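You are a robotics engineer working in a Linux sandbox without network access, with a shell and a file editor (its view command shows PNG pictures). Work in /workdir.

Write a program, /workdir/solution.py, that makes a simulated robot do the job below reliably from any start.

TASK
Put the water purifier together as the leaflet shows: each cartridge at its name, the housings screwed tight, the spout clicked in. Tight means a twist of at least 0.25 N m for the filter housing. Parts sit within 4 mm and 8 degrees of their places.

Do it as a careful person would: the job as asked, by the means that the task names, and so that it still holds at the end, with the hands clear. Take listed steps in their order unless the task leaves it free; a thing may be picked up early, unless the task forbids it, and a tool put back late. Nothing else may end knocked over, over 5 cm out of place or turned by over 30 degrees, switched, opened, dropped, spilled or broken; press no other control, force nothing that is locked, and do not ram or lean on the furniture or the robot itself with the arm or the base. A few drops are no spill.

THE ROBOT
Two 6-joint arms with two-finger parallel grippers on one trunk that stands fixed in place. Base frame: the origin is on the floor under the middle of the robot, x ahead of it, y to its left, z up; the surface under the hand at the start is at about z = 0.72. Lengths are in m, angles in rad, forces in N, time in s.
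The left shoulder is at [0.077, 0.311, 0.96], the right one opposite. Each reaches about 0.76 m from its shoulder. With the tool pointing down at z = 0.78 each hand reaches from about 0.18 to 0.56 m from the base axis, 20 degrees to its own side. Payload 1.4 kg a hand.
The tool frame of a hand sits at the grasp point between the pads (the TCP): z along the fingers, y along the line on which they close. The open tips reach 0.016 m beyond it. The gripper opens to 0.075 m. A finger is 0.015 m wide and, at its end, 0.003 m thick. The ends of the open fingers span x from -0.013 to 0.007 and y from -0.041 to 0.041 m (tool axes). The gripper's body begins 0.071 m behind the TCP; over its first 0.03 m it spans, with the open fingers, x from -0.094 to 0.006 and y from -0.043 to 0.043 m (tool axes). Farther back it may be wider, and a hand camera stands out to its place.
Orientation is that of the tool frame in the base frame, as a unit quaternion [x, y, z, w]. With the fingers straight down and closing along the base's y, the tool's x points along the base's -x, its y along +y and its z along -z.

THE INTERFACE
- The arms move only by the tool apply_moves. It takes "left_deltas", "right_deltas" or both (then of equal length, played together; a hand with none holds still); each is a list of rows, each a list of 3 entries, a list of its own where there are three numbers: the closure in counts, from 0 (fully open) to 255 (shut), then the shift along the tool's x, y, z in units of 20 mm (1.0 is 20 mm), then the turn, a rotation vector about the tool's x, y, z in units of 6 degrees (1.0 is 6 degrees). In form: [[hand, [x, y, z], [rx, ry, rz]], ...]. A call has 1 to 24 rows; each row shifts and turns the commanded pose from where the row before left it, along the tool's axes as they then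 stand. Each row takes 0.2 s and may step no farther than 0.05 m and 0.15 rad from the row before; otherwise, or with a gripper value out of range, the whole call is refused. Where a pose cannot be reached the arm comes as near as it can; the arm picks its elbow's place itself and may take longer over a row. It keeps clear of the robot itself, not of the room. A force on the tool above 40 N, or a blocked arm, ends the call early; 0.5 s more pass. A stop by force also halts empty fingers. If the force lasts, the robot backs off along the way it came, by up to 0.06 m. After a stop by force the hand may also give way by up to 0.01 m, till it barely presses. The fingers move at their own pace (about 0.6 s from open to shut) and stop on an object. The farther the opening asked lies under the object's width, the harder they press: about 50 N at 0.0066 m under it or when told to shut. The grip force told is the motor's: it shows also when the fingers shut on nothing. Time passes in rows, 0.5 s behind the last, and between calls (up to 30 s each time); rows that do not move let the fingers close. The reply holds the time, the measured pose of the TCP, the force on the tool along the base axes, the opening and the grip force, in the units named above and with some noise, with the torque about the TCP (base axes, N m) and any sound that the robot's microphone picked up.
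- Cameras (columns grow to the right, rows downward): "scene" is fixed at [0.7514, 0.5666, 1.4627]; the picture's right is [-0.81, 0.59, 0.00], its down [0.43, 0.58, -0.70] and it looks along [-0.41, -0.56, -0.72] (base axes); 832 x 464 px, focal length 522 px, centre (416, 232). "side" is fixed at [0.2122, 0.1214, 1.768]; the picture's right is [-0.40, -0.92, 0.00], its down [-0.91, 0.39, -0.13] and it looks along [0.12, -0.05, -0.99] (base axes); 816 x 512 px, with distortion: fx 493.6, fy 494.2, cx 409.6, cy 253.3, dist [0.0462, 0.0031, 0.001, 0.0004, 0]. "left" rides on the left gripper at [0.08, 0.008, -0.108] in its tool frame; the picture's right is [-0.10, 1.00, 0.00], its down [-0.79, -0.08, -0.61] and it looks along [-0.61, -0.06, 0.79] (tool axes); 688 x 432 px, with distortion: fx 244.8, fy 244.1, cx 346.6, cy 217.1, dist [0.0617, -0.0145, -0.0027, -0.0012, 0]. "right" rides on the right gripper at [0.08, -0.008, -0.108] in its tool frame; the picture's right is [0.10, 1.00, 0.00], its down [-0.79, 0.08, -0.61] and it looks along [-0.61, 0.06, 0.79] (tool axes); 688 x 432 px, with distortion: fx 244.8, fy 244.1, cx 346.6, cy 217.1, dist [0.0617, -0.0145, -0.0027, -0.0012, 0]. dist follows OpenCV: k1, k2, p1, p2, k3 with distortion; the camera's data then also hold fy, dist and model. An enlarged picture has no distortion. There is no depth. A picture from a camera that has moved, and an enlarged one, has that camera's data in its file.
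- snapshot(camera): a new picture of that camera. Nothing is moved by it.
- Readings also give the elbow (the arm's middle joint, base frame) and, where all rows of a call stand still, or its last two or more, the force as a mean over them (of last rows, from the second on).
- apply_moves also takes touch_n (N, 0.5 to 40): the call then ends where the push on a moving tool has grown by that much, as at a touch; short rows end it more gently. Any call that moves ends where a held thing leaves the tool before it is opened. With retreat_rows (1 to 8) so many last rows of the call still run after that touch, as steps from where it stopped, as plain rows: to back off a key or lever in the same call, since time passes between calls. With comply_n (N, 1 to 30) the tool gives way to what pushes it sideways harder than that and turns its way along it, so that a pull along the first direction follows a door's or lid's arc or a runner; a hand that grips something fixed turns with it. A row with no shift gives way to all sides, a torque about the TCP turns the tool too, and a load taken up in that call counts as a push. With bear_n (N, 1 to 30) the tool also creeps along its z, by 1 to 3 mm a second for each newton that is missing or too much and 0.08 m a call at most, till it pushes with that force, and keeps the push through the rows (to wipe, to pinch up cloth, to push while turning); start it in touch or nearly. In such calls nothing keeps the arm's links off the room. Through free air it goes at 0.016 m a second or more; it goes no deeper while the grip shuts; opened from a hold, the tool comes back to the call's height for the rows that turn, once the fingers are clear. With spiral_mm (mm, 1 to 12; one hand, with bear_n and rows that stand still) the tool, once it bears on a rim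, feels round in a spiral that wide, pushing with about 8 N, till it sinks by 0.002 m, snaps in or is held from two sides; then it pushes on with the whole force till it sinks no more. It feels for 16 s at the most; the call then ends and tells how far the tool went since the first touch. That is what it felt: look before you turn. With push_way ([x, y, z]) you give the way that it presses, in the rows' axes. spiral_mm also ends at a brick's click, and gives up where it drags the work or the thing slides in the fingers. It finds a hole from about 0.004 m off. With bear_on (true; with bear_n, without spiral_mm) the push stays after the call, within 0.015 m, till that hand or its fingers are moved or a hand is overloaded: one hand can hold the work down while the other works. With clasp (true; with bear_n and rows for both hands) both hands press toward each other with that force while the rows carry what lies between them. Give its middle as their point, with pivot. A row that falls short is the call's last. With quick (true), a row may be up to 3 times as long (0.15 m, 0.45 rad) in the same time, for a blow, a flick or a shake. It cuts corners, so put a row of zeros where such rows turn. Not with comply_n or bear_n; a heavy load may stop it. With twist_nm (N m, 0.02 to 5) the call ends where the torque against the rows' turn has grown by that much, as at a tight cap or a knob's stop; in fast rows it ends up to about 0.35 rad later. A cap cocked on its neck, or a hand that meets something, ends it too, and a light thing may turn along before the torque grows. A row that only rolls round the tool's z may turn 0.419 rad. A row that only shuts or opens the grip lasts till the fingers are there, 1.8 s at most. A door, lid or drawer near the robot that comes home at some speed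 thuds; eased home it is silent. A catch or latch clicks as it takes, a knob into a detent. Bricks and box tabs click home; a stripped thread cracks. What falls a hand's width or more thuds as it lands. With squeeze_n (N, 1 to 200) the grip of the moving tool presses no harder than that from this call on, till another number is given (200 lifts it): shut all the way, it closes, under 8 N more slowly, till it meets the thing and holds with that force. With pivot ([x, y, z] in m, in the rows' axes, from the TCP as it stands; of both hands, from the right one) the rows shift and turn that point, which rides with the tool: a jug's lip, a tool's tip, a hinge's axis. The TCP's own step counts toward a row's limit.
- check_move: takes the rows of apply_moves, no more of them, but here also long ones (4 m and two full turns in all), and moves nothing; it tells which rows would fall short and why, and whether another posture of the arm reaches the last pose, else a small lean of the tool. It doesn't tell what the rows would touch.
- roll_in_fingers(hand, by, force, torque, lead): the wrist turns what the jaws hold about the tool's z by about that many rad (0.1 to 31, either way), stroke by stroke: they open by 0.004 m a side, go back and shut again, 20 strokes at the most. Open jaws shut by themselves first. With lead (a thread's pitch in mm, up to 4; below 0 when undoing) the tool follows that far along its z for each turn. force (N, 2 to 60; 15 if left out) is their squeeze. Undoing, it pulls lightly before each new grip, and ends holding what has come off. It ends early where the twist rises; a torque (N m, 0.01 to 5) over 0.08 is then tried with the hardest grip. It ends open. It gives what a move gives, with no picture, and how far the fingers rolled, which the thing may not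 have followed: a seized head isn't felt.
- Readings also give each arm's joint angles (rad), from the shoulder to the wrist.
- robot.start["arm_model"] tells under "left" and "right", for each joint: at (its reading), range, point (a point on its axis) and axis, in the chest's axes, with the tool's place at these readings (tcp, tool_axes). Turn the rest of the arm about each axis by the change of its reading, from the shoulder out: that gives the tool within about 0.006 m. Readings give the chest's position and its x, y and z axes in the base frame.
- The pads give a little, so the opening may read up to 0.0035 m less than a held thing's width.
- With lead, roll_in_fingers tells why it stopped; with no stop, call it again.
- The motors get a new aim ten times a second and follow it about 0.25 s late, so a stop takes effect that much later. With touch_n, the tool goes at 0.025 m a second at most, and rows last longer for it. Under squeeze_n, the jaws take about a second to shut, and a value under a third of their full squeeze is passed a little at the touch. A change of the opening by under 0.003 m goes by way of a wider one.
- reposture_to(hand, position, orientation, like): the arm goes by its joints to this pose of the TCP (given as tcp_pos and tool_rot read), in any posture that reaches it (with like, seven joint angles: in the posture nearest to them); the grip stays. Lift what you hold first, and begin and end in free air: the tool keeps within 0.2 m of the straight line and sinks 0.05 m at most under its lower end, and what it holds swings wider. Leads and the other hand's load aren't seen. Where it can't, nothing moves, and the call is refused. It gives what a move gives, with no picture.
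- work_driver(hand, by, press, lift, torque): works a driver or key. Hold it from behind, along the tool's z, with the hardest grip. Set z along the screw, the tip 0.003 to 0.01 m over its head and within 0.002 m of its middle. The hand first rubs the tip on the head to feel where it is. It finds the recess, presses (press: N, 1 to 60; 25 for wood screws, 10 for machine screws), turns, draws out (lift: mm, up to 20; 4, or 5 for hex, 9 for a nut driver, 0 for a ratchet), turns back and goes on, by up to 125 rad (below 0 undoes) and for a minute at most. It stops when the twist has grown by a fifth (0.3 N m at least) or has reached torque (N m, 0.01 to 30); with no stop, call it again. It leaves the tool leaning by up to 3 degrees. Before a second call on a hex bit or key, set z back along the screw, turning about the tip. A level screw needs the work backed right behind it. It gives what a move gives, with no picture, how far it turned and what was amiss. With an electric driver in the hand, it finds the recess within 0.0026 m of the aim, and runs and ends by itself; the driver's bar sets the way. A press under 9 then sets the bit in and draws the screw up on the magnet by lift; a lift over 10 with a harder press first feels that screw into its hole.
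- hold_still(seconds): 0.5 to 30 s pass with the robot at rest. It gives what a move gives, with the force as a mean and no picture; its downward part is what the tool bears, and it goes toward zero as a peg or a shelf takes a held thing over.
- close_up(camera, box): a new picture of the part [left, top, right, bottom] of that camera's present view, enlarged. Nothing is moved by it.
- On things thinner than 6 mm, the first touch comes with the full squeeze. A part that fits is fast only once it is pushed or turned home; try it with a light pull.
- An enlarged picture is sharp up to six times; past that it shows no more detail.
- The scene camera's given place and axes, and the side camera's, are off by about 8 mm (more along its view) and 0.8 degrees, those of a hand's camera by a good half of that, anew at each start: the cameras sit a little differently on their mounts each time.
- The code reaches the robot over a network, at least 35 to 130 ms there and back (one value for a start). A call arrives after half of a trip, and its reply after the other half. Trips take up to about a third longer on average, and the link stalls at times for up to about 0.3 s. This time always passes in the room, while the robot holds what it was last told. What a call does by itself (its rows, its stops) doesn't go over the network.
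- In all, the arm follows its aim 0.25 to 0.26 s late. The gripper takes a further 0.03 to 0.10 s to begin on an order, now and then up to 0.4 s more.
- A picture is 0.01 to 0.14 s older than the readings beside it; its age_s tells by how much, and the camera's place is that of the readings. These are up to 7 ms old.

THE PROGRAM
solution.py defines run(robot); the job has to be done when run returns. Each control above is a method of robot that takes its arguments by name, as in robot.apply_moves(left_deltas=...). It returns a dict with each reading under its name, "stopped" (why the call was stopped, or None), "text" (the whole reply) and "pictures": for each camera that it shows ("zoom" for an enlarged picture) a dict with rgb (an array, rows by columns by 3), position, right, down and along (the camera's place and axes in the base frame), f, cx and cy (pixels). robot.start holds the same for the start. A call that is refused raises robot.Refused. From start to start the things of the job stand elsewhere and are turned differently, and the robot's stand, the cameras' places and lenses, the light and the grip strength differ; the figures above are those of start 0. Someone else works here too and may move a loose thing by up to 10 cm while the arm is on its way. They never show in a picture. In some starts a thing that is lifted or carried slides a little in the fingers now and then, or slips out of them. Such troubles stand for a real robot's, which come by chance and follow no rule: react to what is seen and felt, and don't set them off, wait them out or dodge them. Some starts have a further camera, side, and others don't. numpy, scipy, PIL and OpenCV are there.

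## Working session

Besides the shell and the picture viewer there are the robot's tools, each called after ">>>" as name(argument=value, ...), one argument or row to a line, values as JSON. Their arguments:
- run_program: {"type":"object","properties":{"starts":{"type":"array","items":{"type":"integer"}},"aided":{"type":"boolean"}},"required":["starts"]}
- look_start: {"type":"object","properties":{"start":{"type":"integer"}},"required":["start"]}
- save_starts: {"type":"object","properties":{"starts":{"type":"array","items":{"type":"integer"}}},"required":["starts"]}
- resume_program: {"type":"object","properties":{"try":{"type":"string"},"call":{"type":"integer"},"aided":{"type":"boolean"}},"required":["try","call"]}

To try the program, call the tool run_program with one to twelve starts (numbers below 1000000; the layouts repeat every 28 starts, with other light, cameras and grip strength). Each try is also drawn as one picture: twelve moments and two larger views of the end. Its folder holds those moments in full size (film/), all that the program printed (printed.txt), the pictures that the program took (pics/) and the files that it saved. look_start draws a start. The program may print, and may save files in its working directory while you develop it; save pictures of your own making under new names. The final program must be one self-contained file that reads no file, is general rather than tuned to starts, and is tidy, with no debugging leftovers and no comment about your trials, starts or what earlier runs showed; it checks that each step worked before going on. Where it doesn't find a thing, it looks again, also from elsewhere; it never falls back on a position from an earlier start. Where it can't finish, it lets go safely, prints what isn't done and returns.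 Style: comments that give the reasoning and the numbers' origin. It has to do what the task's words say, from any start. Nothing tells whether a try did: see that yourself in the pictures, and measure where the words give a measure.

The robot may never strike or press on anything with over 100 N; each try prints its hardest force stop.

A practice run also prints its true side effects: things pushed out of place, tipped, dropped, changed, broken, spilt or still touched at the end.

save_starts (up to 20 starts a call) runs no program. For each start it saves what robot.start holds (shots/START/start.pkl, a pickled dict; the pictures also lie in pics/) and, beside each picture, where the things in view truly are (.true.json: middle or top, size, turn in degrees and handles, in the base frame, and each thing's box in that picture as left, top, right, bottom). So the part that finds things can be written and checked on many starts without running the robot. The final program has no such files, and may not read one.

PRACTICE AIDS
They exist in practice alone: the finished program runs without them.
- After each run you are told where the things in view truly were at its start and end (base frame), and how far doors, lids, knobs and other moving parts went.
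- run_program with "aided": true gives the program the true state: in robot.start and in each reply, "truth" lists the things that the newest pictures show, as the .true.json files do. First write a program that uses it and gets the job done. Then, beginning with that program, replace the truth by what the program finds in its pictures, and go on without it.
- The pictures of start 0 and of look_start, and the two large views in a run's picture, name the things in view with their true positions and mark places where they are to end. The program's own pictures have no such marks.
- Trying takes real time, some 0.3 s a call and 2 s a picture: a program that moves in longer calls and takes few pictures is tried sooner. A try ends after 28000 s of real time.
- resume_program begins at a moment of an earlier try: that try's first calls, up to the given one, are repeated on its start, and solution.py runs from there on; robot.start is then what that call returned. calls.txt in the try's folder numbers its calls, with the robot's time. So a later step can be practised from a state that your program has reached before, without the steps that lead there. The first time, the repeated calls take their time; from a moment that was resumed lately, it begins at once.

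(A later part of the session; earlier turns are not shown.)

```bash
cd /workdir; cat src/82_hands.py src/86_plan.py src/87_carry.py
```

```text
# ---------------------------------------------------------------- moving

def lookout(side, bearing, out, yaw):
    """A tool pose above everything on the table: bearing (degrees outwards) and distance from the
    shoulder, and the hand's yaw. Far out the arm keeps this height only with the hand tilted."""
    swung = about_z(math.radians(bearing) * side)
    rot = swung @ about_y(-np.interp(out, [0.2, 0.3, 0.42], [0.05, 0.1, 0.26])) @ hand_axes(math.radians(yaw) * side)
    return pose(rot, shoulder(side) + swung @ [out, 0, 0.05])


PARKED = (25, 0.27, 0)
# Heights above which a hand clears the parts on the table, and a carried part the boards.
OVER_PARTS, OVER_BOARDS = TABLE + 0.16, TABLE + 0.065


class Hands(Eyes):
    """Takes the hands to things without touching others."""

    def obstacles(self, arm, *but, parked=False):
        """All that is in an arm's way; the other arm is where it is now, or where it parks."""
        blocks = self.fixtures + [one for part, at in self.known(*but) if part.holder is not arm
                                  for one in part.shape.blocks(at)]
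        for other in self.arms:
            if other is not arm:
                q = self.chart.joints(other.side, lookout(other.side, *PARKED)) if parked else other.q
                centres, radii = arm_balls(other.side, q, WHOLE_HAND, self.chart)
                blocks += [block(pose(at=at), 0, 0, -radius, radius, radius) for at, radius in zip(centres, radii)]
        return blocks

    def held_by(self, arm):
        return next((part for part in self.parts if part.holder is arm), None)

    def clearance(self, arm, q, on_tool, blocks):
        """Least gap for each of a stack of joint readings; the boards count as a floor."""
        centres, radii = arm_balls(arm.side, q, on_tool, self.chart)
        floor = np.full(len(radii), TABLE + 0.024)
        floor[:2 * len(FINGER_BALLS)] = floor[2 * len(FINGER_BALLS) + len(BODY_BALLS):] = TABLE
        least = np.minimum(gaps(centres, radii, blocks), centres[..., 2] - radii - floor).min(-1)
        # The robot keeps clear of itself by its motors' readings, not by where the hand truly is.
        return np.minimum(least, gaps(*arm_balls(arm.side, q, on_tool), TRUNK).min(-1))

    def travel(self, arm, goal, opening=None):
        """Go to a tool pose through free air: up, across, and down."""
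        held = self.held_by(arm)
        on_tool = hand_balls(max(arm.opening, opening or 0))
        if held:
            on_tool = np.vstack([on_tool, held.carried_balls()])
        clearance = functools.partial(self.clearance, arm, on_tool=on_tool, blocks=self.obstacles(arm))

        def upwards(tool):
            balls = moved_balls(tool, on_tool)
            need = (OVER_BOARDS if held else OVER_PARTS) - (balls[:, 2] - balls[:, 3]).min()
            count = 1 + max(0, round(need / 0.03)) * (length((self.tool(arm) - goal)[:3, 3]) > 0.06)
            q = self.chart.joints(arm.side, shifted(tool, np.outer(np.arange(count) * 0.03, Z)))
            gap = clearance(q)
            free = (leeway(q) > 0.05) & (gap > min(gap[0], 0.015) - 0.003)
            return list(q[:1 + np.append(free[1:], False).argmin()])

        up, down = upwards(self.tool(arm)), upwards(goal)
        if leeway(down[0]) < 0:
            raise Trouble("a place is out of reach")
        way = up[1:] + find_way(clearance, up[-1], down[-1]) + down[-2::-1]
        note("travel", arm.name, len(up), len(way), len(down), goal[:3, 3])
        if opening is not None:
            arm.ask_opening(opening)
        arm.follow(way)

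    def park(self, arm):
        goal = lookout(arm.side, *PARKED)
        if length((self.tool(arm) - goal)[:3, 3]) > 0.06:
            self.travel(arm, goal)

    def make_room(self, arm):
        for other in self.arms:
            if other is not arm:
                self.park(other)

    def glide(self, arm, goals, pace=0.012, **options):
        """Go to a tool pose, or through a stack of them, along straight lines."""
        tools = [self.tool(arm)]
        for goal in np.reshape(goals, (-1, 4, 4)):
            start, step = tools[-1], difference(goal, tools[-1])
            count = 1 + int(max(length(step[3:]) / 0.02, length(step[:3]) / 0.12))
            tools += [nudged(start, step * (k + 1) / count) for k in range(count)]
        path = self.chart.joints(arm.side, np.array(tools[1:]))
        if leeway(path).min() < min(-0.1, leeway(arm.q)) or (path < LOW).any() or (path > HIGH).any():
            raise Trouble("a place is out of reach")
        arm.follow(list(path), pace, **options)

    def settle(self, arm, goal, point, way, tolerance, tries=12):
        """Bring a point of the tool exactly to where the goal pose has it."""
        step = difference(goal, self.tool(arm))
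        if length(carry(goal, point) - carry(self.tool(arm), point)) > 0.008 or length(step[:3]) > 0.05:
            self.glide(arm, goal, 0.006)
        before = carry(self.tool(arm), point) - carry(goal, point)
        calls = len(self.link.robot.log)
        arm.settle(self.chart.joints(arm.side, goal), point, way, tolerance, tries)
        note("settle", before * 1e3, "->", (carry(self.tool(arm), point) - carry(goal, point)) * 1e3,
             np.degrees(difference(self.tool(arm), goal)[:3]), len(self.link.robot.log) - calls)

    def over(self, part, place, height=0.0):
        """The tool pose that has the held part on the axis of this pose, and this high above it."""
        now = self.where(part)
        return pose(swing(now[:3, 2], place[:3, 2]) @ now[:3, :3], place[:3, 3] + Z * height) @ inverse(part.in_hand)


# ---------------------------------------------------------------- planning

# One carry: the part is taken with the tool at take (in the part's frame), counts from then on as
# turned, is held by its grip's hold of that number, and goes to the pose place with the tool at put.
Carry = collections.namedtuple("Carry", "cost part arm take turned hold place put to_goal")
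END_OVER_END = pose(about_x(math.pi), Z * 0.1)
LIFT, SET_DOWN_COST = 0.04, 1.2


class Planner(Survey):
    """Chooses arm and hold, and a place to set a part down where one hold cannot do it all."""

    # How far (m) the fingers may brush what is next to a part.
    brush = 0.0

    def around(self, arm, part, at):
        """The obstacles of a hand that holds the part at this pose. What the part stands in or on
        is no wider than the part, so it is not in the fingers' way."""
        return [(frame, sizes) for frame, sizes in self.obstacles(arm, part, parked=True)
                if sizes[0] or length((frame - at)[:2, 3]) > 0.008]

    def strain(self, arm, part, at, tools, shifts=(0,), spare=0.008):
        """For a stack of tool poses at a part, the cost of going through these shifts of them with
        the fingers this much wider than the part."""
        on_tool, blocks = hand_balls(part.grip.width + spare), self.around(arm, part, at)
        costs = np.zeros(len(tools))
        for by in shifts:
            alive = np.flatnonzero(np.isfinite(costs))
            if len(alive):
                q = self.chart.joints(arm.side, shifted(tools, by)[alive])
                # Postures near one in which an attempt has failed cost more, so that the next one differs.
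                shun = sum(np.exp(-((q - old) ** 2).sum(1) / 0.15) for other, old in self.shunned if other is arm)
                costs[alive] = np.maximum(costs[alive], shun + ease(q, self.clearance(arm, q, on_tool, blocks) + self.brush))
        # Beyond the sides of the work place lie other people's things, so the wrist had better stay high there.
        _, y, z = carry(tools, [-0.044, 0, -0.13]).T
        return costs + 2 * ((abs(y) > 0.52) & (z < TABLE + 0.14))

    def blindness(self, part, at, tools):
        """The cost of having a fitted part between the camera and the foot of this one."""
        blocks = [one for other, where in self.known(part) if other.seat is not None and length((where - at)[:2, 3]) > 0.02
                  for one in other.shape.blocks(where)]
        foot, cameras = at[:3, 3] + Z * 0.015, carry(tools, [0.08, 0, -0.108])
        lines = foot + np.linspace(0.1, 0.8, 8)[:, None] * (cameras - foot)[..., None, :]
        return 1.5 * np.clip(1 - gaps(lines, np.zeros(8), blocks).min(-1) / 0.01, 0, 2)

    def approaches(self, arm, part, at, tools):
        """The open hand comes and goes along its fingers or upright: the cost and the shift of the better way."""
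        ways = np.array([-tools[:, :3, 2], np.tile(Z, (len(tools), 1))]) * part.grip.stand_off
        costs = np.array([self.strain(arm, part, at, tools, (way, way / 2)) for way in ways])
        return costs.min(0), ways[(costs[1] < costs[0] - 0.1).astype(int), np.arange(len(tools))]

    def table(self, part, at, spins, shifts, spare=0.008):
        """For each arm, hold and spin of the part about its axis: the cost of holding it there and
        after these shifts, and the cost of getting there. Also the tool poses."""
        tools = at @ spins @ part.grip.holds[:, None]
        holding, coming = np.full((2, 2, *tools.shape[:2]), np.inf)
        for k, arm in enumerate(self.arms):
            alive = (leeway(backward(arm.side, tools)) > 0) & (tools[..., 2, 2] < 0.1) & (abs(tools[..., 2, 1]) < 0.7)
            holding[k, alive] = self.strain(arm, part, at, tools[alive], shifts, spare)
            alive = np.isfinite(holding[k])
            coming[k, alive] = self.approaches(arm, part, at, tools[alive])[0]
        return holding, coming, tools

    def options(self, part, at, rise=LIFT, fitting=False):
        """For each arm and hold, the cost and the tool pose of the best way to have the part at this
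        pose and to take it straight up by rise."""
        *costs, tools = self.table(part, at, SPINS[:1] if part is self.spout else SPINS, (0, Z * rise, Z * rise / 2))
        # Fingers that close on a slant roll a lying part away.
        costs = np.maximum(*costs) + 3 * tools[..., 2, 1] ** 2
        if fitting:
            costs += part.grip.fitting_costs[:, None] + self.blindness(part, at, tools)
        return costs.min(2) + part.grip.costs, tools[np.arange(len(tools)), costs.argmin(2)]

    def spots(self, room, count):
        """Places on the table that are flat and free within this radius, spread over the work space."""
        grid = Grid(0.004)
        free = self.bare.copy()
        for x, y, radius in self.vacated:
            free = np.maximum(free, radius - np.hypot(grid.x - x, grid.y - y))
        flat = (free > room) & (grid.x > 0.22) & (grid.x < 0.6) & (abs(grid.y) < 0.45)
        if not flat.any():
            return []
        points = np.column_stack([grid.x[flat], grid.y[flat], np.full(flat.sum(), TABLE + 0.01)])
        blocks = self.fixtures + TRUNK + [one for part, at in self.known() if not part.holder
                                          for one in part.shape.blocks(at)]
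        gap = gaps(points, np.zeros(len(points)), blocks, 0.1) - room
        merit = np.minimum(free[flat] - room, 0.02) + 0.3 * gap - 0.06 * np.hypot(points[:, 0] - 0.33, points[:, 1])
        merit[gap < 0.005] = -np.inf
        chosen = []
        while len(chosen) < count and merit.max() > -np.inf:
            chosen.append(points[merit.argmax()] * [1, 1, 0])
            merit[np.hypot(*(points - chosen[-1])[:, :2].T) < 0.06] = -np.inf
        return chosen

    def rests(self, part, lying):
        """Poses in which the part could be set down, each with its options."""
        if lying and len(part.tilts) == 1:
            return []
        if part is self.spout:
            # It stands nowhere but in its socket, where it can wait turned.
            poses = self.base.mark.pose @ upright(*BASE.socket, SPOUT_SEAT) @ SPINS[1:]
            return [(at, *self.options(part, at, fitting=True)) for at in poses]
        if lying:
            poses = [shifted(part.shape.stance(math.radians(part.tilts[1]), yaw, TABLE), spot)
                     for spot in self.spots(max(0.6 * part.shape.reach, 0.025), 4) for yaw in np.arange(8) * math.pi / 4]
        else:
            poses = [upright(x, y, TABLE) for x, y, _ in self.spots(part.shape.radius + 0.008, 12)]
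        return [(at, *self.options(part, at)) for at in poses]

    def starts(self, part):
        """The ways to take a part: its frame's turn, and for each arm and hold the cost and the tool's pose."""
        if part.holder:
            costs = np.full((2, len(part.grip.holds)), np.inf)
            costs[self.arms.index(part.holder), part.hold] = 0
            return [(np.eye(4), costs, np.array([part.grip.holds] * 2))]
        at, found = self.where(part), []
        for turned in (np.eye(4), END_OVER_END)[:1 + (part in self.cartridges)]:
            costs, tools = self.options(part, at @ turned)
            found.append((turned, costs, inverse(at) @ tools))
        return found

    def easiest(self, parts, goal, rise):
        kind = parts[0]
        starts = [(part, *start) for part in parts for start in self.starts(part) if np.isfinite(start[1]).any()]
        # An end is a pose, for each arm and hold the cost from there on and the tool's pose, and whether it is the goal.
        final = [] if goal is None else [(goal, *self.options(kind, goal, rise, fitting=True), True)]
        best, rests, ends = None, [], final
        for lying, good in ((None, 2.4), (False, 7), (True, 0)):
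            if lying is not None:
                rests += self.rests(kind, lying) if starts else []
                for _ in range(3):
                    onward = np.min([costs for _, costs, _, _ in ends], 0) if final else None
                    ends = final + [(at, costs + SET_DOWN_COST + ((costs + onward).min() if final else 0), tools, False)
                                    for at, costs, tools in rests]
            for (part, turned, taking, takes), (place, putting, puts, to_goal) in itertools.product(starts, ends):
                total = taking + putting
                arm, hold = np.unravel_index(total.argmin(), total.shape)
                if total[arm, hold] < (best.cost if best else np.inf):
                    best = Carry(total[arm, hold], part, self.arms[arm], takes[arm, hold], turned, hold,
                                 place, puts[arm, hold], to_goal)
            if best and best.cost < good:
                break
        return best

    def plan(self, parts, goal=None, rise=LIFT):
        """The first carry of the easiest way to get one of these like parts to a pose, or else to any
        place of rest."""
        for self.brush in (0, 0.004, 0.008):
            best = self.easiest(parts, goal, rise)
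            if best:
                note("PLAN", best.part.name, best.cost, best.arm.name, math.degrees(best.part.grip.leans[best.hold]),
                     best.to_goal, best.place[:3, 3], round(math.degrees(heading((inverse(self.base.mark.pose) @ best.place)[:3, 0]))), best.place[2, 2], self.brush)
                return best
        raise Trouble(f"no hand can take the {parts[0].name} to its place")




# ---------------------------------------------------------------- carrying

def about_place(at, radius, *heights):
    """Points around the axis of a pose."""
    return carry(at, np.vstack([circle(radius, height, 1)[0] for height in heights]))


class Porter(Planner):
    """Picks parts up, brings them to their places and sets them down."""

    def go_to_work(self, arm, tool, opening=None):
        self.tried = [(arm, self.chart.joints(arm.side, tool))]
        self.make_room(arm)
        self.travel(arm, tool, opening)
        arm.resync()

    def come_near(self, arm, part, tool, spare=0.016):
        """Bring the open hand to its stand-off from a tool pose at the part; returns the shift."""
        at = self.where(part)
        way = self.approaches(arm, part, at, tool[None])[1][0]
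        if self.strain(arm, part, at, tool[None], (0, way / 2), spare + 0.004)[0] == np.inf:
            spare = 0.009
        self.go_to_work(arm, shifted(tool, way), part.grip.width + spare)
        return way

    def close_in(self, arm, tool, way):
        self.glide(arm, shifted(tool, unit(way) * 0.012))
        self.glide(arm, tool, 0.004)
        # Few tries: the hand may be touching something, and the fingers make up for what is left.
        self.settle(arm, tool, np.zeros(3), unit(way), 0.001, 5)

    def grips(self, arm, part):
        """The pads give, so the opening reads up to 0.0035 m less than the width."""
        return abs(arm.opening - part.grip.width + 0.001) < 0.0035

    def close_on(self, arm, part, squeeze):
        """Returns whether the fingers have the part; if not, they open again."""
        arm.set_opening(0, squeeze)
        note("gripped", part.name, arm.opening, arm.reading("finger_force"))
        if self.grips(arm, part):
            return True
        # Too wide, they have met a flange or a board under the place; too narrow, they were above it.
        part.trim = np.clip(part.trim + math.copysign(0.0015, arm.opening - part.grip.width), -0.003, 0.003)
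        arm.set_opening(min(max(arm.opening, part.grip.width) + 0.012, FULL_OPENING))
        return False

    def inspect(self, arm, part):
        """Look at a loose part from close by. Returns whether it lies as was thought."""
        before = part.mark.pose
        rivals, axis = part.rivals(before), 1 if part is self.spout else 2
        view = self.picture(arm, np.vstack([corners(part.shape, at, 0.03) for at in [before] + rivals[::4]]))
        rivals = [at for at in rivals if at[:3, axis] @ before[:3, axis] < 0.95]
        if rivals:
            share, mark, _ = self.examine([view], part, rivals)
            if share > max(part.shape.plain - 0.1, self.examine([view], part, [before])[0] + 0.08):
                part.mark = mark
        seen = self.observe(view, part)
        view.forget()
        if not seen:
            part.mark = None
            raise Trouble(f"the {part.name} is not where it was")
        self.chart.solve()
        return length(self.offset(part, before)) < 0.012 and length((part.mark.pose - before)[:3, axis]) < 0.2

    def offset(self, part, place):
        return (self.where(part) - place)[:3, 3]

    def lift(self, arm, part, least=0.0):
        """Take the held part straight up, off whatever it stands in or over."""
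        at = self.where(part)
        tops = [where[2, 3] + other.shape.height for other, where in self.known(part, self.base)
                if length(self.offset(part, where)[:2]) < 0.015]
        rise = max(least, max(tops + [TABLE + BASE.peg_top]) + 0.01 - at[2, 3] if at[2, 2] > 0.9 else 0)
        if rise > 0:
            self.glide(arm, shifted(self.tool(arm), Z * rise))

    def pick(self, plan):
        """Grasp a part as planned and lift it, unless it lies otherwise or the fingers miss it."""
        arm, part = plan.arm, plan.part
        way = self.come_near(arm, part, self.where(part) @ plan.take)
        as_thought = self.inspect(arm, part) if part.mark else not self.base_moved(arm)
        if not as_thought:
            return
        at = self.where(part)
        self.close_in(arm, shifted(at @ plan.take, Z * part.trim), way)
        if not self.close_on(arm, part, part.grip.squeeze):
            self.shunned += self.tried
            part.mark = part.mark and resting(part.shape, at, 0.005)
            self.back_off(arm, part)
            return
        in_hand = inverse(self.tool(arm)) @ at @ plan.turned
        # The pads have pushed the part to the middle, and turned all but the thin ring square to them.
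        pinch = Z * carry(part.grip.holds[plan.hold], part.grip.pad)[2]
        square = np.eye(3) if part.shape is RING else swing(in_hand[:3, 2], unit(in_hand[:3, 2] * [1, 0, 1]))
        part.in_hand = pose(square @ in_hand[:3, :3], carry(in_hand, pinch) * [1, 0, 1]) @ pose(at=-pinch)
        part.holder, part.hold, part.origin, part.grasp, part.mark = arm, plan.hold, at, part.in_hand, None
        if part is self.spout:
            part.shape = SPOUT_FOOT
        elif stands(at) and part.shape is not RING:
            self.vacated.append((*at[:2, 3], part.shape.radius + 0.012))
        self.lift(arm, part, LIFT)

    def unhand(self, part):
        part.holder = None
        if part is self.spout:
            part.shape = STORED_SPOUT if part.seat is None else SPOUT

    def let_go(self, arm, part, at):
        """Open the hand and take it away from a part that rests at this pose."""
        arm.set_opening(part.grip.width + 0.011)
        self.unhand(part)
        part.mark = resting(part.shape, at, 0.003)
        self.back_off(arm, part)

    def back_off(self, arm, part):
        tool = self.tool(arm)
        self.glide(arm, shifted(tool, self.approaches(arm, part, self.where(part), tool[None])[1][0]), 0.01)

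    def set_down(self, arm, part, place, put):
        sunk = max((place - put @ part.in_hand)[2, 3], 0)
        self.go_to_work(arm, shifted(put, Z * (LIFT + sunk)))
        self.find_held(arm, part)
        self.glide(arm, self.over(part, place, 0.016), 0.008)
        # A board may lie under it: the soft joints make up for its 0.008 m.
        self.glide(arm, self.over(part, place, -0.003), 0.003)
        note("set down", part.name, (self.where(part) - place)[:3, 3] * 1e3, np.array(arm.reading("wrist_force")))
        arm.relax()
        self.let_go(arm, part, self.where(part))

    def base_moved(self, arm):
        """Check on the base: from where the hand is, and if it does not show there, from above."""
        before, views = self.base.mark.pose, []
        seen = self.look(arm, None, [self.base])
        while not seen and len(views) < 3:
            views.append(self.peer(about_place(before, 0.2, 0), views))
            seen = self.find_base(views)
        for view in views:
            view.forget()
        if not seen:
            raise Trouble("the base is not where it was")
        step = difference(self.base.mark.pose, before)
        return length(step[3:]) > 0.015 or length(step[:3]) > 0.1

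    def find_held(self, arm, part):
        """Look for the held part where it was taken, and else all round the fingers."""
        top = min(part.shape.height, 0.1)
        return any(self.look(arm, about_place(self.where(part), part.shape.radius + margin, -margin, top + margin), [part], True)
                   for margin in (0.012, 0.04))

    def check_held(self, arm, part):
        """A part that has slid by 15 mm or pivoted by 17 degrees has to be taken afresh."""
        if self.find_held(arm, part):
            moved = part.grip.holds[part.hold] @ part.in_hand
            if part is self.spout or moved[2, 2] > 0.955 and abs(moved[2, 3]) < 0.015:
                return
        raise Trouble(f"the {part.name} has slipped in the fingers")

    def porch(self, arm, part, hover):
        """A tool pose beside this one over the base, from which a housing that has slid down in the
        fingers is seen before it can sweep the plug off."""
        turns = np.add.outer([0, 0.5, -0.5], [math.pi / 2, -math.pi / 2]).ravel()
        shifts = about_z(turns) @ self.base.mark.pose[:3, 0] * 0.075
        at, tools, balls = hover @ part.in_hand, np.array([hover] * len(turns)), part.carried_balls()
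        gap = gaps(carry(shifted(tools, shifts), balls[:, :3]), balls[:, 3], self.obstacles(arm, parked=True)).min(1)
        costs = (self.strain(arm, part, at, tools, (shifts, shifts / 2)) + 2 * abs(np.cos(turns))
                 + 8 * np.linalg.norm(self.offset(part, at) - shifts, axis=1) + np.where(gap > -0.025, -40 * gap, np.inf))
        note("PORCH", costs)
        return shifted(hover, shifts[costs.argmin()]) if costs.min() < np.inf else hover

    def fetch(self, parts, seat, rise):
        """Get one of these like parts into a hand, by rise over a seat on the base (a housing: beside
        that place; the spout: perhaps turned). Returns the arm and the part."""
        for _ in range(10):
            held = [part for part in parts if part.holder]
            plan = self.plan(held or parts, self.base.mark.pose @ seat, rise)
            arm, part, hover = plan.arm, plan.part, shifted(plan.put, Z * rise)
            if not held:
                self.pick(plan)
            if part.holder and not plan.to_goal and part is not self.spout:
                self.set_down(arm, part, plan.place, plan.put)
            elif part.holder:
                stop = self.porch(arm, part, hover) if part.shape is HOUSING else hover
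                self.go_to_work(arm, stop)
                if not self.base_moved(arm):
                    if length((self.tool(arm) - stop)[:3, 3]) > 0.025:
                        self.go_to_work(arm, stop)
                    self.check_held(arm, part)
                    return arm, part
        raise Trouble(f"the {parts[0].name} does not get to its place")
```

```bash
cd /workdir; cat src/88_fit.py src/89_turn.py
```

```text
# ---------------------------------------------------------------- fitting the parts

def at_height(seat, height):
    return pose(seat[:3, :3], [*seat[:2, 3], height])


class Fitter(Porter):
    """Puts parts on and into the base. Seats and entries are poses on the thing that takes the part."""

    def align(self, arm, part, anchor, entry, height, tolerance, top):
        """Hold the part this high over an entry of the anchor; returns how high it is. Each picture
        shows both, up to top over the part's foot, so the arm's own errors drop out.

        The thin spout is aimed along the arc on which the shoulder alone lowers it, since no other
        joint has to break loose on that way.
        """
        for _ in range(8):
            place, way = self.where(anchor) @ entry, arm.fall(part.in_hand[:3, 3]) if part is self.spout else -Z
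            way = way / -way[2]
            self.settle(arm, self.over(part, shifted(place, -way * height)), part.in_hand[:3, 3], unit(way), 0.7 * tolerance)
            seen = self.look(arm, about_place(place, 0.034, -0.005, height + top), [part, anchor])
            if anchor not in seen and not self.look(arm, None, [anchor]):
                raise Trouble(f"the {anchor.name} is not where it was")
            off = self.offset(part, self.where(anchor) @ entry)
            miss = length(off + way * off[2])
            note("ALIGN", part.name, (off + way * off[2])[:2] * 1e3, off[2] * 1e3, np.degrees(self.where(part)[:2, 2]), len(seen))
            if miss < tolerance and abs(off[2] - height) < 0.0022:
                break
        if miss > 2 * tolerance + 0.0005:
            raise Trouble(f"the {part.name} does not come to rest over its place")
        return off[2]

    def push(self, arm, part, place, depth, **options):
        """Aim the held part this far below a pose; returns how deep it got. The joints are soft
        (0.35 N a mm), so a part that meets a rim is pressed with a few newtons only."""
        self.glide(arm, self.over(part, place, -depth), 0.003, **options)
        note("PUSH", part.name, depth, self.offset(part, place) * 1e3, np.array(arm.reading("wrist_force")))
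        return -self.offset(part, place)[2]

    def insert(self, arm, part, anchor, entry, depth, tolerance, top):
        """Push the held part home, depth below the entry.

        Aimed 12 mm in, a part that stands on the rim reads as under 7 mm in and one that has entered
        as over 9. On the rim it creeps towards the shoulder, so most tries aim a little farther out.
        """
        beyond = np.zeros(3)
        for out in (0.0002, 0.0012, 0, 0.002, -0.001, 0.001, 0, -0.002):
            aside = beyond + out * unit((self.where(part)[:3, 3] - shoulder(arm.side)) * [1, 1, 0])
            aim = shifted(entry, aside @ self.where(anchor)[:3, :3])
            height = self.align(arm, part, anchor, aim, 0.003, tolerance, top)
            if part is self.spout:
                arm.dip((height + 0.004) / -arm.fall(part.in_hand[:3, 3])[2])
            rim = at_height(self.where(part), (self.where(anchor) @ aim)[2, 3])
            if self.push(arm, part, rim, 0.012) > 0.0075:
                for force in (None, -4 * Z):
                    if self.push(arm, part, at_height(self.where(part), rim[2, 3]), depth + 0.001, force=force) > depth - 0.0025:
                        return
            else:
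                beyond = self.depth_error(arm, part, anchor, entry, top)
            self.push(arm, part, at_height(self.where(part), rim[2, 3]), -0.005)
        raise Trouble(f"the {part.name} does not go in")

    def depth_error(self, arm, part, anchor, entry, top):
        """The camera is least sure of how far away a part is. If one that stands on the rim seems
        to be under it (by more than the chamfer's 1.5 mm), it is seen that much too far away."""
        arm.relax()
        self.look(arm, about_place(self.where(anchor) @ entry, 0.034, -0.005, top), [part, anchor])
        under = -self.offset(part, self.where(anchor) @ entry)[2] - 0.0015
        sight = self.offset(part, self.tool(arm) @ self.chart.on_hand(self.lenses[arm]))
        note("UNDER", under * 1e3, self.offset(part, self.where(anchor) @ entry) * 1e3)
        return unit(sight) * np.clip(under, -0.003, 0.006)

    def find_at(self, part, seat, arm=None):
        """Look for a part at a seat: with this arm where it is, then from above until the part is
        seen to sit there. Its mark tells what was found."""
        # Meanwhile it counts as seated, for it may hide the base and be in an arm's way.
        views, before, part.seat, part.mark = [], part.seat, seat, None
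        try:
            while len(views) < 3 and not (part.mark and self.sits(part, seat)):
                points = corners(part.shape, self.base.mark.pose @ seat, 0.015)
                views.append(self.picture(arm, points) if arm and not views else self.peer(points, views))
                self.spot(views[-1], part, part.shape.plain - 0.06 - 0.04 * len(views))
        finally:
            part.seat = before

    def spot(self, view, part, least):
        """Bring the base and a part at its seat up to date, if this share of its outline shows."""
        if self.observe(view, self.base):
            self.chart.solve()
        if part.mark:
            self.observe(view, part)
        else:
            place = self.where(part)
            share, mark, fits = self.examine([view], part, part.rivals(place) if part.shape is RING else [place])
            if share > least:
                part.mark = mark
                self.chart.add(view, mark, fits[0][1])
        self.chart.solve()
        view.forget()

    def release(self, arm, part, seat):
        self.let_go(arm, part, self.base.mark.pose @ seat)
        # Only a view from above tells which way the spout's arch points.
        self.find_at(part, seat, None if part is self.spout else arm)

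    def sits(self, part, seat):
        """The task allows 4 mm and 8 degrees. A plug has up to 2.8 mm of play, with its cartridge's.
        A housing that has stayed on the neck's rim is 3.5 mm or more off at half its height."""
        off = inverse(self.base.mark.pose @ seat) @ part.mark.pose
        note("SITS", part.name, off[:3, 3] * 1e3, np.degrees(off[:2, 2]), math.degrees(heading(off[:3, 0])))
        if part is self.spout:
            return abs(heading(off[:3, 0])) < math.radians(3)
        aside = length(carry(off, HOUSING.middle * (part.shape is HOUSING))[:2])
        wide, high = {PLUG: (0.0035, 0.0025), HOUSING: (0.0024, 0.0035)}.get(part.shape, (0.0025, 0.0025))
        return aside < wide and abs(off[2, 3]) < high and off[2, 2] > 0.9976

    def fitted_at(self, parts, seat):
        return next((part for part in parts if part.seat is not None and length((part.seat - seat)[:2, 3]) < 0.02), None)

    def amiss_at(self, parts, seat):
        """Those of these parts that are in a hand, or at the seat without being fitted."""
        return [part for part in parts if part.holder or part.mark and length(self.offset(part, self.base.mark.pose @ seat)[:2]) < 0.04]

    def put_ring(self, rings, seat):
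        """The ring has 0.6 mm of play and wedges when pushed, so it is let fall from just over the rim."""
        rim = at_height(seat, BASE.neck_top)
        arm, part = self.fetch(rings, shifted(rim, Z * 0.002), 0.025)
        self.align(arm, part, self.base, rim, 0.003, 0.0003, 0.012)
        self.release(arm, part, seat)

    def put_cartridge(self, cartridges, seat):
        arm, part = self.fetch(cartridges, seat, 0.04)
        self.insert(arm, part, self.base, at_height(seat, BASE.peg_top), BASE.peg_top - CARTRIDGE_SEAT, 0.0006, 0.04)
        arm.relax()
        self.release(arm, part, seat)

    def put_plug(self, plugs, seat):
        """The plug is aimed at the cartridge's own top, which has 1.4 mm of play on the base."""
        arm, part = self.fetch(plugs, seat, 0.03)
        host = self.fitted_at(self.cartridges, seat)
        host.mark = resting(host.shape, self.where(host), 0.002, 0.0003)
        try:
            top = host.shape.height
            self.insert(arm, part, host, pose(at=Z * top), CARTRIDGE_SEAT + top - PLUG_SEAT, 0.0004, 0.03)
            host.seat = inverse(self.base.mark.pose) @ host.mark.pose
        finally:
            host.mark = None
        arm.relax()
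        self.release(arm, part, seat)

    def check_plug(self, seat):
        """A plug lies loose in its cartridge, and cannot be seen once the housing is on."""
        plug = self.fitted_at(self.plugs, seat)
        self.find_at(plug, plug.seat)
        seen, plug.mark = plug.mark, None
        if not seen:
            plug.seat = None
            raise Trouble("an end plug has come off its cartridge")

    def put_housing(self, housings, seat):
        """First over the plug, where there is 5 mm of play, then exactly over the neck. A push would
        drift onto the rim, so it is let fall the last 5 mm."""
        if not self.amiss_at(housings, seat):
            self.check_plug(seat)
        rim, above = at_height(seat, BASE.neck_top), PLUG_SEAT + PLUG.height + 0.016
        arm, part = self.fetch(housings, at_height(seat, 0.04), above - 0.04)
        self.settle(arm, self.over(part, self.base.mark.pose @ rim, above - BASE.neck_top), part.in_hand[:3, 3], Z, 0.002)
        self.check_held(arm, part)
        self.settle(arm, self.over(part, self.base.mark.pose @ rim, above - BASE.neck_top), part.in_hand[:3, 3], Z, 0.001)
        for height in (0.07, 0.012):
            if self.push(arm, part, self.base.mark.pose @ rim, -height) < -height - 0.008:
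                raise Trouble("the housing does not go over its cartridge")
        self.align(arm, part, self.base, rim, 0.003, 0.0008, 0.14)
        self.release(arm, part, seat)

    def put_spout(self, seat):
        """The catch also keeps it from turning. Where no hand can take it from its block to stand
        square, it first goes in turned, and is then drawn out and put in again with a new hold."""
        if self.where(self.spout) is None:
            raise Trouble("the spout is not to be seen")
        arm, part = self.fetch([self.spout], seat, 0.04)
        self.link.heard, part.seat = "", seat @ pose(about_z(self.yaw_on_base(part)))
        self.insert(arm, part, self.base, at_height(seat, BASE.socket_top), BASE.socket_top - SPOUT_SEAT, 0.0006, 0.1)
        self.click_in(arm)
        part.seat = seat @ pose(about_z(self.yaw_on_base(part)))
        try:
            self.release(arm, part, part.seat)
            part.seat = seat @ pose(about_z(self.yaw_on_base(part)))
            note("SPOUT YAW", math.degrees(self.yaw_on_base(part)))
        finally:
            part.mark = None

    def spout_is_in(self):
        """Its heading is seen to about 2 degrees, which leaves 5.5 of the 8 that are allowed."""
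        spout = self.spout
        return spout.seat is not None and not spout.holder and self.clicked() and abs(self.yaw_on_base(spout)) < math.radians(5.5)

    def clicked(self):
        """The spout's catch snaps as it takes and pops as it lets go."""
        return self.link.heard.rfind("snap") > self.link.heard.rfind("pop")

    def click_in(self, arm):
        """Press harder and harder until the catch snaps; past 12 N the spout pivots in the fingers."""
        for force in (4, 8, 12):
            if not self.clicked():
                self.glide(arm, shifted(self.tool(arm), -0.002 * Z), 0.003, force=-force * Z)
                note("CLICK", force, self.clicked(), np.array(arm.reading("wrist_force")))
        arm.relax()
        if not self.clicked():
            raise Trouble("the spout does not click in")

    def yaw_on_base(self, part):
        return heading((inverse(self.base.mark.pose) @ self.where(part))[:3, 0])

    def install(self, parts, seat, put):
        """Have one of these like parts put at the seat, and see it there."""
        lost = [part for part in self.missing() if part in parts]
        if lost:
            # It may have slipped into its place, where a survey does not look.
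            self.find_at(lost[0], seat)
        for attempt in range(5):
            loose = [part for part in parts if part.mark or part.holder]
            # A part that is in the hand, or amiss at the seat, has to be dealt with first.
            first = self.amiss_at(parts, seat)[:1]
            if first and first[0].mark and self.sits(first[0], seat):
                first[0].seat, first[0].mark = seat, None
                return
            if not first and (attempt or not loose):
                raise Trouble(f"the {parts[0].name} is not to be seen")
            if attempt < 4:
                put(first or loose, seat)
        raise Trouble(f"the {parts[0].name} does not sit right")


# ---------------------------------------------------------------- turning fitted parts

STEP = math.radians(10)
# Twists (N m) with a margin over the 0.25 that is asked; the reading is good to about 0.05.
ENOUGH, FIRM = 0.31, 0.4


class Orbit:
    """The way of a hand round the axis of a fitted part, by one hold; spin 0 is the part's seat."""

    def __init__(self, job, arm, part, hold):
        self.job, self.arm, self.part, self.hold, self.spin = job, arm, part, hold, None
        self.seat = part.seat

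    def tool(self, spin):
        return self.job.base.mark.pose @ self.seat @ pose(about_z(spin)) @ self.hold

    def enter(self, spin):
        """Bring the open hand round the part."""
        job, self.spin = self.job, spin
        way = job.come_near(self.arm, self.part, self.tool(spin), 0.013)
        near = job.tool(self.arm)
        if job.base_moved(self.arm):
            raise Trouble("the base has been moved")
        if length((job.tool(self.arm) - near)[:3, 3]) > 0.025:
            way = job.come_near(self.arm, self.part, self.tool(spin), 0.013)
        job.close_in(self.arm, self.tool(spin), way)

    def go(self, spin, pace, **options):
        spins = np.linspace(self.spin, spin, 2 + int(abs(spin - self.spin) / STEP))[1:]
        try:
            self.job.glide(self.arm, self.tool(spins), pace, **options)
        finally:
            self.spin = spin + difference(self.job.tool(self.arm), self.tool(spin))[2]

    def close(self, squeeze):
        if not self.job.close_on(self.arm, self.part, squeeze):
            raise Trouble(f"the fingers missed the {self.part.name}")

    def open(self):
        self.arm.relax()
        self.arm.set_opening(self.part.grip.width + 0.013)


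class Turner(Fitter):
    """Screws the housings down."""

    def longest_stroke(self, part):
        """The orbit that needs the fewest strokes with the least strain: its highest and lowest spin,
        and the spin at which the hand comes and goes."""
        for self.brush in (0, 0.004):
            holding, coming, _ = self.table(part, self.where(part), SPINS, (0,), 0.013)
            choices = []
            for arm, hold, spin in zip(*np.nonzero(np.isfinite(coming))):
                costs = np.roll(holding[arm, hold], -spin)
                ahead, behind = (np.append(side < 2, False).argmin() for side in (costs[1:], costs[:0:-1]))
                strain = np.append(costs[:ahead + 1], costs[len(costs) - behind:]).mean() + part.grip.costs[hold]
                choices.append((12 / (ahead + behind + 0.01) + strain + abs(part.grip.leans[hold]) + 0.1 * coming[arm, hold, spin],
                                arm, hold, STEP * (spin + np.array([ahead, -behind, 0]))))
            if choices and min(choices)[0] < 12:
                cost, arm, hold, spins = min(choices)
                note("ORBIT", self.arms[arm].name, math.degrees(part.grip.leans[hold]), part.grip.costs[hold], np.degrees(spins), cost)
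                return Orbit(self, self.arms[arm], part, part.grip.holds[hold]), *spins
        raise Trouble("no hand can turn the housing")

    def twist(self, arm):
        return arm.reading("torque")[2]

    def stroke(self, orbit, end):
        """Turn clockwise, bearing down lightly, to the end or until it gets stiff. Returns whether it did.

        With a squeeze of 30 N the pads slip at about 0.55 N m, well before the thread can strip.
        """
        part, spin, stiff = orbit.part, orbit.spin, False
        # A housing that is due to be tight gets short strokes, so that the base is never spun round.
        end = max(end, spin - max((3.15 - part.turns) * 2 * math.pi, 0.4))
        orbit.close(30)
        while spin > end + 0.03 and not stiff:
            # The thread has three turns; near their end the twist is felt after each short step.
            step = min(np.clip((2.9 - part.turns) * 2 * math.pi, 0.2, 1.35), spin - end)
            spin, part.turns = spin - step, part.turns + step / (2 * math.pi)
            orbit.go(spin, 0.02, force=-(3 if part.turns < 2.9 else 5) * Z, rest=1)
            note("turn", math.degrees(orbit.spin), np.array(orbit.arm.reading("torque")), np.array(orbit.arm.reading("wrist_force")), orbit.arm.opening)
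            # A free housing reads up to 0.16 N m.
            stiff = self.twist(orbit.arm) > 0.28
        orbit.open()
        return stiff

    def test_twist(self, orbit):
        """The twist that the housing stands, tried up to FIRM. The joints' friction shows in the
        torque, so the same turn is first made with open fingers. Bearing down keeps the base still."""
        orbit.go(orbit.spin - 0.08, 0.006)
        idle, start, most = self.twist(orbit.arm), orbit.spin, 0
        orbit.close(45)
        for angle in (0.04, 0.06, 0.08, 0.1, 0.12, 0.14):
            if most < FIRM:
                orbit.go(start - angle, 0.006, force=-6 * Z)
                most = max(most, self.twist(orbit.arm) - idle)
                note("TIGHT?", angle, math.degrees(orbit.spin - start), idle, np.array(orbit.arm.reading("torque")), np.array(orbit.arm.reading("wrist_force")))
        orbit.open()
        return most

    def tighten(self, seat):
        """Tight is a housing that stands the twist FIRM once or ENOUGH twice, or takes the base along."""
        part = self.fitted_at(self.housings, seat)
        orbit, start, end, door = self.longest_stroke(part)
        orbit.enter(door)
        stiff, proofs, most, before = False, 0, part.turns + 4.2, self.base.mark.pose
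        while proofs < 2 and part.turns < most:
            orbit.go(start, 0.02)
            self.look(orbit.arm, None, [self.base])
            if part.turns < 2.5:
                before = self.base.mark.pose
            if stiff or part.turns > 3.14:
                twist = self.test_twist(orbit)
                proofs += (twist > ENOUGH) + (twist > FIRM) + 2 * (difference(before, self.base.mark.pose)[2] > 0.2)
            if proofs < 2:
                stiff = self.stroke(orbit, end)
                note("STROKE", part.turns * 360, stiff)
        orbit.go(door, 0.02)
        self.back_off(orbit.arm, part)
        if proofs < 2:
            raise Trouble("the housing does not get tight")
        part.seat = at_height(part.seat, HOUSING_SEAT)
        self.find_at(part, part.seat, orbit.arm)
        # Where it does not show, the count of its turns has to tell.
        part.tight = length(self.offset(part, self.base.mark.pose @ part.seat)) < 0.0045 if part.mark else part.turns > 2.7
        part.mark = None
        if not part.tight:
            raise Trouble("the housing is stiff but not down on its seal")
```

```bash
cd /workdir; sed -n 853,1000p runs/031_start30/notes.txt | cut -c1-170 | grep -v "^[0-9]* *observe\|^$" | head -130
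```

```text
685 ===== click the spout in, arch to the front 1359
685 PLAN spout 2.368 right 20 False [ 0.264 -0.005  0.753] 90 1 0
685 travel right 1 2 1 [ 0.374 -0.458  0.952]
688 examine spout ((0 0 1 104)) 1 [ 0.405 -0.468  0.853] [-0.022 -0.009  1.   ]
688 examine spout ((0.8381 1 1 -106)) 1 [ 0.405 -0.466  0.853] [-0.024  0.003  1.   ]
688   surprise 4.2 shift [-1.7 -0.6 -0.7]
691 settle [ 1.1 -0.2  0.9] -> [ 0.2 -0.3  1.2] [-0.123 -0.179 -0.043] 1
692 gripped spout 0.008 47.1
693 travel right 1 2 1 [ 0.261 -0.005  0.942]
696   surprise 2 shift [-0.   1.4 -0.9]
697 held spout (0.79 209 2.8 [ 3.8 22.  -4.8 -0.4  0.1 -1.6])
701 settle [-1.5  0.2  0.4] -> [ 0.056 -0.884 -0.235] [-0.057  0.263 -0.229] 3
702 held spout (0.82 209 2.4 [-4.3  0.9  5.4  0.3 -0.2  0.4])
702   surprise 2 shift [-0.367  0.879 -0.282]
702 ALIGN spout [ 0.189 -0.421] 2.515 [ 0.245 -0.386] 2
704 PUSH spout 0.012 [ -0.2   1.6 -11.2] [-0.4  0.7  1.3]
705 PUSH spout 0.0189 [ -0.3   0.3 -18.3] [0.  0.3 1.4]
706 SOUND (heard: snap)
706 CLICK 4 True [ 1.3  1.2 11.6]
709 travel right 1 2 1 [0.3 0.1 1. ]
712   surprise 3.6 shift [0.9 2.9 3.1]
712 examine spout ((0.8639 1 0 -99)) 1 [ 0.264 -0.005  0.873] [0. 0. 1.]
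712 SITS spout [-0.4 -0.4 -2.7] [-0.076 -0.538] -0.3268
712 SPOUT YAW 89.11
712 wall 2546 robot 2140
712 ===== click the spout in, arch to the front 1412
712 PLAN spout 0.6039 left 20 True [ 0.264 -0.005  0.753] 0 1 0
712 travel right 1 1 1 [ 0.3 -0.4  1. ]
714 travel left 1 2 1 [ 0.26  -0.005  0.977]
717   surprise 3.3 shift [-0.4  2.4 -2.9]
719 settle [-0.624 -0.411  0.035] -> [-0.624 -0.411  0.035] [ 0.285  0.112 -0.117] 0
720 gripped spout 0.0078 46.2
721 SOUND (heard: pop)
721 travel left 1 2 1 [ 0.264 -0.002  0.942]
724   surprise 3.4 shift [1.5 0.3 2.5]
725 held spout (0.67 180 11.3 [  -3.4 -293.9  -25.2  -41.8   -4.7   -0.9])
730 settle [-1.  -2.2 -1.5] -> [ 0.616  0.423 -0.614] [ 0.117  0.038 -0.116] 4
731 held spout (0.59 163 1 [  2.6 -13.6  -0.2  -2.4   0.3   0.9])
732   surprise 7.8 shift [3.1 1.9 0.8]
732 ALIGN spout [-0.6 -2.7] 2.291 [0.257 0.696] 1
735 settle [-0.8 -2.1 -0.7] -> [-0.445  0.391 -0.459] [-0.283  0.171 -0.096] 3
736 held spout (0.56 157 0.9 [-0.662  0.319  0.32   0.544 -0.036  0.018])
737   surprise 3.3 shift [ 0.4  1.3 -1.4]
737 ALIGN spout [0.  1.1] 1.563 [0.157 0.152] 1
741 settle [-0.4  1.7 -1.4] -> [-0.6  0.1 -1.5] [-0.303  0.129  0.005] 4
742 held spout (0.63 176 4.2 [   4.5 -105.2   -0.5  -15.8   -2.     0.6])
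743   surprise 5.9 shift [ 1.2  3.  -2.1]
743 ALIGN spout [ -3.7 -15.2] 2.147 [1.2 6.3] 1
749 settle [ 0.2 -3.5 -0.9] -> [ 0.537  0.001 -0.079] [-0.072  0.007  0.17 ] 5
750 held spout (0.58 166 1.5 [ 7.7 -1.8  2.1 -1.4  0.2 -0.8])
751   surprise 2.8 shift [ 0.4  1.1 -1. ]
751 ALIGN spout [-0.2 -2.4] 3.703 [0.436 0.233] 1
753 settle [-0.  -2.7  0.7] -> [ 0.3 -0.5  1.2] [ 0.137  0.325 -0.025] 2
754 held spout (0.62 181 4 [ -4.7 110.5  -5.7  16.2   0.7  -0.1])
755   surprise 3.5 shift [ 0.4  1.6 -1.1]
755 ALIGN spout [ 2.7 16.4] 5.102 [-0.9 -6.4] 1
759 settle [-0.3  0.9 -3.6] -> [-1.3 -0.4 -1.4] [ 0.172  0.12  -0.32 ] 3
760 held spout (0.59 166 4 [ 5.1  7.1 -1.   1.2 -0.6  1.2])
761   surprise 5.4 shift [0.3 0.1 3.3]
761 ALIGN spout [-1.5 -0.2] 0.8936 [ 0.387 -0.58 ] 1
765 settle [-2.1  0.7 -2.1] -> [ 0.186 -0.191  0.764] [ 0.317 -0.168 -0.03 ] 4
766 held spout (0.58 162 0.7 [ 1.1  3.  -0.   0.1  0.3 -0.7])
767   surprise 4.8 shift [1.4 0.9 1. ]
767 ALIGN spout [-0.092  0.877] 4.098 [-0.091 -0.596] 1
768 settle [0.2 0.4 1.1] -> [ 0.1 -0.6  1. ] [ 0.469 -0.041 -0.007] 1
769 held spout (0.61 171 0.6 [-0.8  3.9  0.   0.6 -0.   0.2])
770   surprise 2.8 shift [0.9 1.2 0.2]
770 ALIGN spout [0.231 0.441] 3.756 [-0.165 -0.71 ] 1
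772 PUSH spout 0.012 [  0.1  -0.3 -12.6] [ 0.9 -0.6  2.1]
773 PUSH spout 0.0189 [  0.2   0.4 -17.8] [-0.5 -0.4  3.6]
774 CLICK 4 False [-0.2 -2.9 10.2]
775 CLICK 8 False [ 0.9 -1.9 12.6]
776 CLICK 12 False [ 0.  -2.2 16.7]
777 TROUBLE the spout does not click in
777 wall 2695 robot 2260
777 ===== click the spout in, arch to the front 1511
778 PLAN spout 1.26 left 20 True [ 0.265 -0.005  0.752] 0 1 0
778 travel left 1 1 1 [ 0.265 -0.002  0.942]
781   surprise 3.5 shift [ 0.864 -0.175 -0.511]
782 held spout (0.73 149 11.9 [-15.4 331.9 -25.4  44.6   6.9   6.8])
789 settle [ 0.2  1.4 -1.8] -> [-1.2 -1.4  1. ] [-0.317 -0.048 -0.273] 6
790 held spout (0.66 173 3 [-13.3 -33.9  14.8  -1.9   1.1   1.9])
790   surprise 6.1 shift [-0.1 -0.6  1.8]
790 ALIGN spout [ 0.5 -3.6] 3.028 [-0.5  2.4] 2
799 settle [ 0.4 -3.6  0. ] -> [0.295 0.362 0.341] [-1.8 -0.5  0.2] 9
800 held spout (0.69 183 4.7 [ -6.6 -20.2   6.1  -0.2  -0.1   0.1])
800   surprise 1.4 shift [ 1.2 -0.8  1.3]
800 ALIGN spout [-0.202 -0.023] 3.565 [-0.9  3.1] 2
802 PUSH spout 0.012 [-0.8  1.2 -8. ] [ 0.1 -1.3  8. ]
803 PUSH spout 0.0189 [-0.1 -0.4 -8.4] [ 0.7 -0.4 12.8]
804 PUSH spout 0.0189 [ 0.4  0.5 -9.1] [ 1.4 -0.4 15.9]
805 PUSH spout -0.005 [-1.4  1.1  4.9] [ 0.7 -0.2 -2.7]
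807 settle [-0.4  1.3  0.4] -> [ 0.687 -0.313  0.973] [ 0.036 -0.025 -0.006] 1
808 held spout (0.72 191 1.1 [-3.8 -2.1  3.5 -0.3  0.2 -0.3])
808   surprise 4.6 shift [-0.1 -1.   0.2]
808 ALIGN spout [0.96  0.709] 4.038 [-0.264  0.041] 2
809 settle [1.3 0.3 1. ] -> [ 0.7 -0.3  1.2] [-0.194 -0.07   0.026] 1
810 held spout (0.7 184 1.3 [  1.9 -16.4  -1.1  -0.7  -0.1   1.3])
810   surprise 4.1 shift [ 0.1 -2.4 -0.4]
810 ALIGN spout [-0.3 -1.8] 3.539 [0.2 1.2] 2
812 settle [-0.2 -2.   0.5] -> [-0.058 -0.244  0.449] [-0.884  0.187  0.041] 2
813 held spout (0.69 183 0.9 [-0.9  5.   0.7  0.1  0.3 -0.2])
813   surprise 4.5 shift [ 0.1 -1.9  0.1]
813 ALIGN spout [0.281 0.253] 3.504 [0.076 0.576] 2
815 PUSH spout 0.012 [-1.1  1.3 -9.1] [ 1.4 -0.2  7.5]
816 PUSH spout 0.0189 [ 0.  -0.1 -9.3] [ 2.6 -2.2 12.5]
817 PUSH spout 0.0189 [ 0.4  0.4 -9.9] [ 2.1 -1.6 16. ]
818 PUSH spout -0.005 [-0.3  0.5  5.1] [-0.1 -0.5 -2.8]
822 settle [-2.4  3.7  2.1] -> [ 0.1 -0.4  1.7] [-0.064  0.464 -0.051] 4
823 held spout (0.69 183 2 [  2.1 -14.4  -1.6  -0.7  -0.4   1.3])
823   surprise 3.1 shift [ 0.1 -1.1  1.1]
823 ALIGN spout [-0.215 -0.773] 3.644 [0.679 0.819] 2
829 settle [-0.  -1.   0.6] -> [ 0.308 -0.416  0.794] [-0.709  0.69   0.048] 6
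830 held spout (0.67 178 2.4 [-3.  -0.1  2.4  0.1 -0.2  1.1])
830   surprise 3.2 shift [ 0.3 -0.2 -1.9]
```

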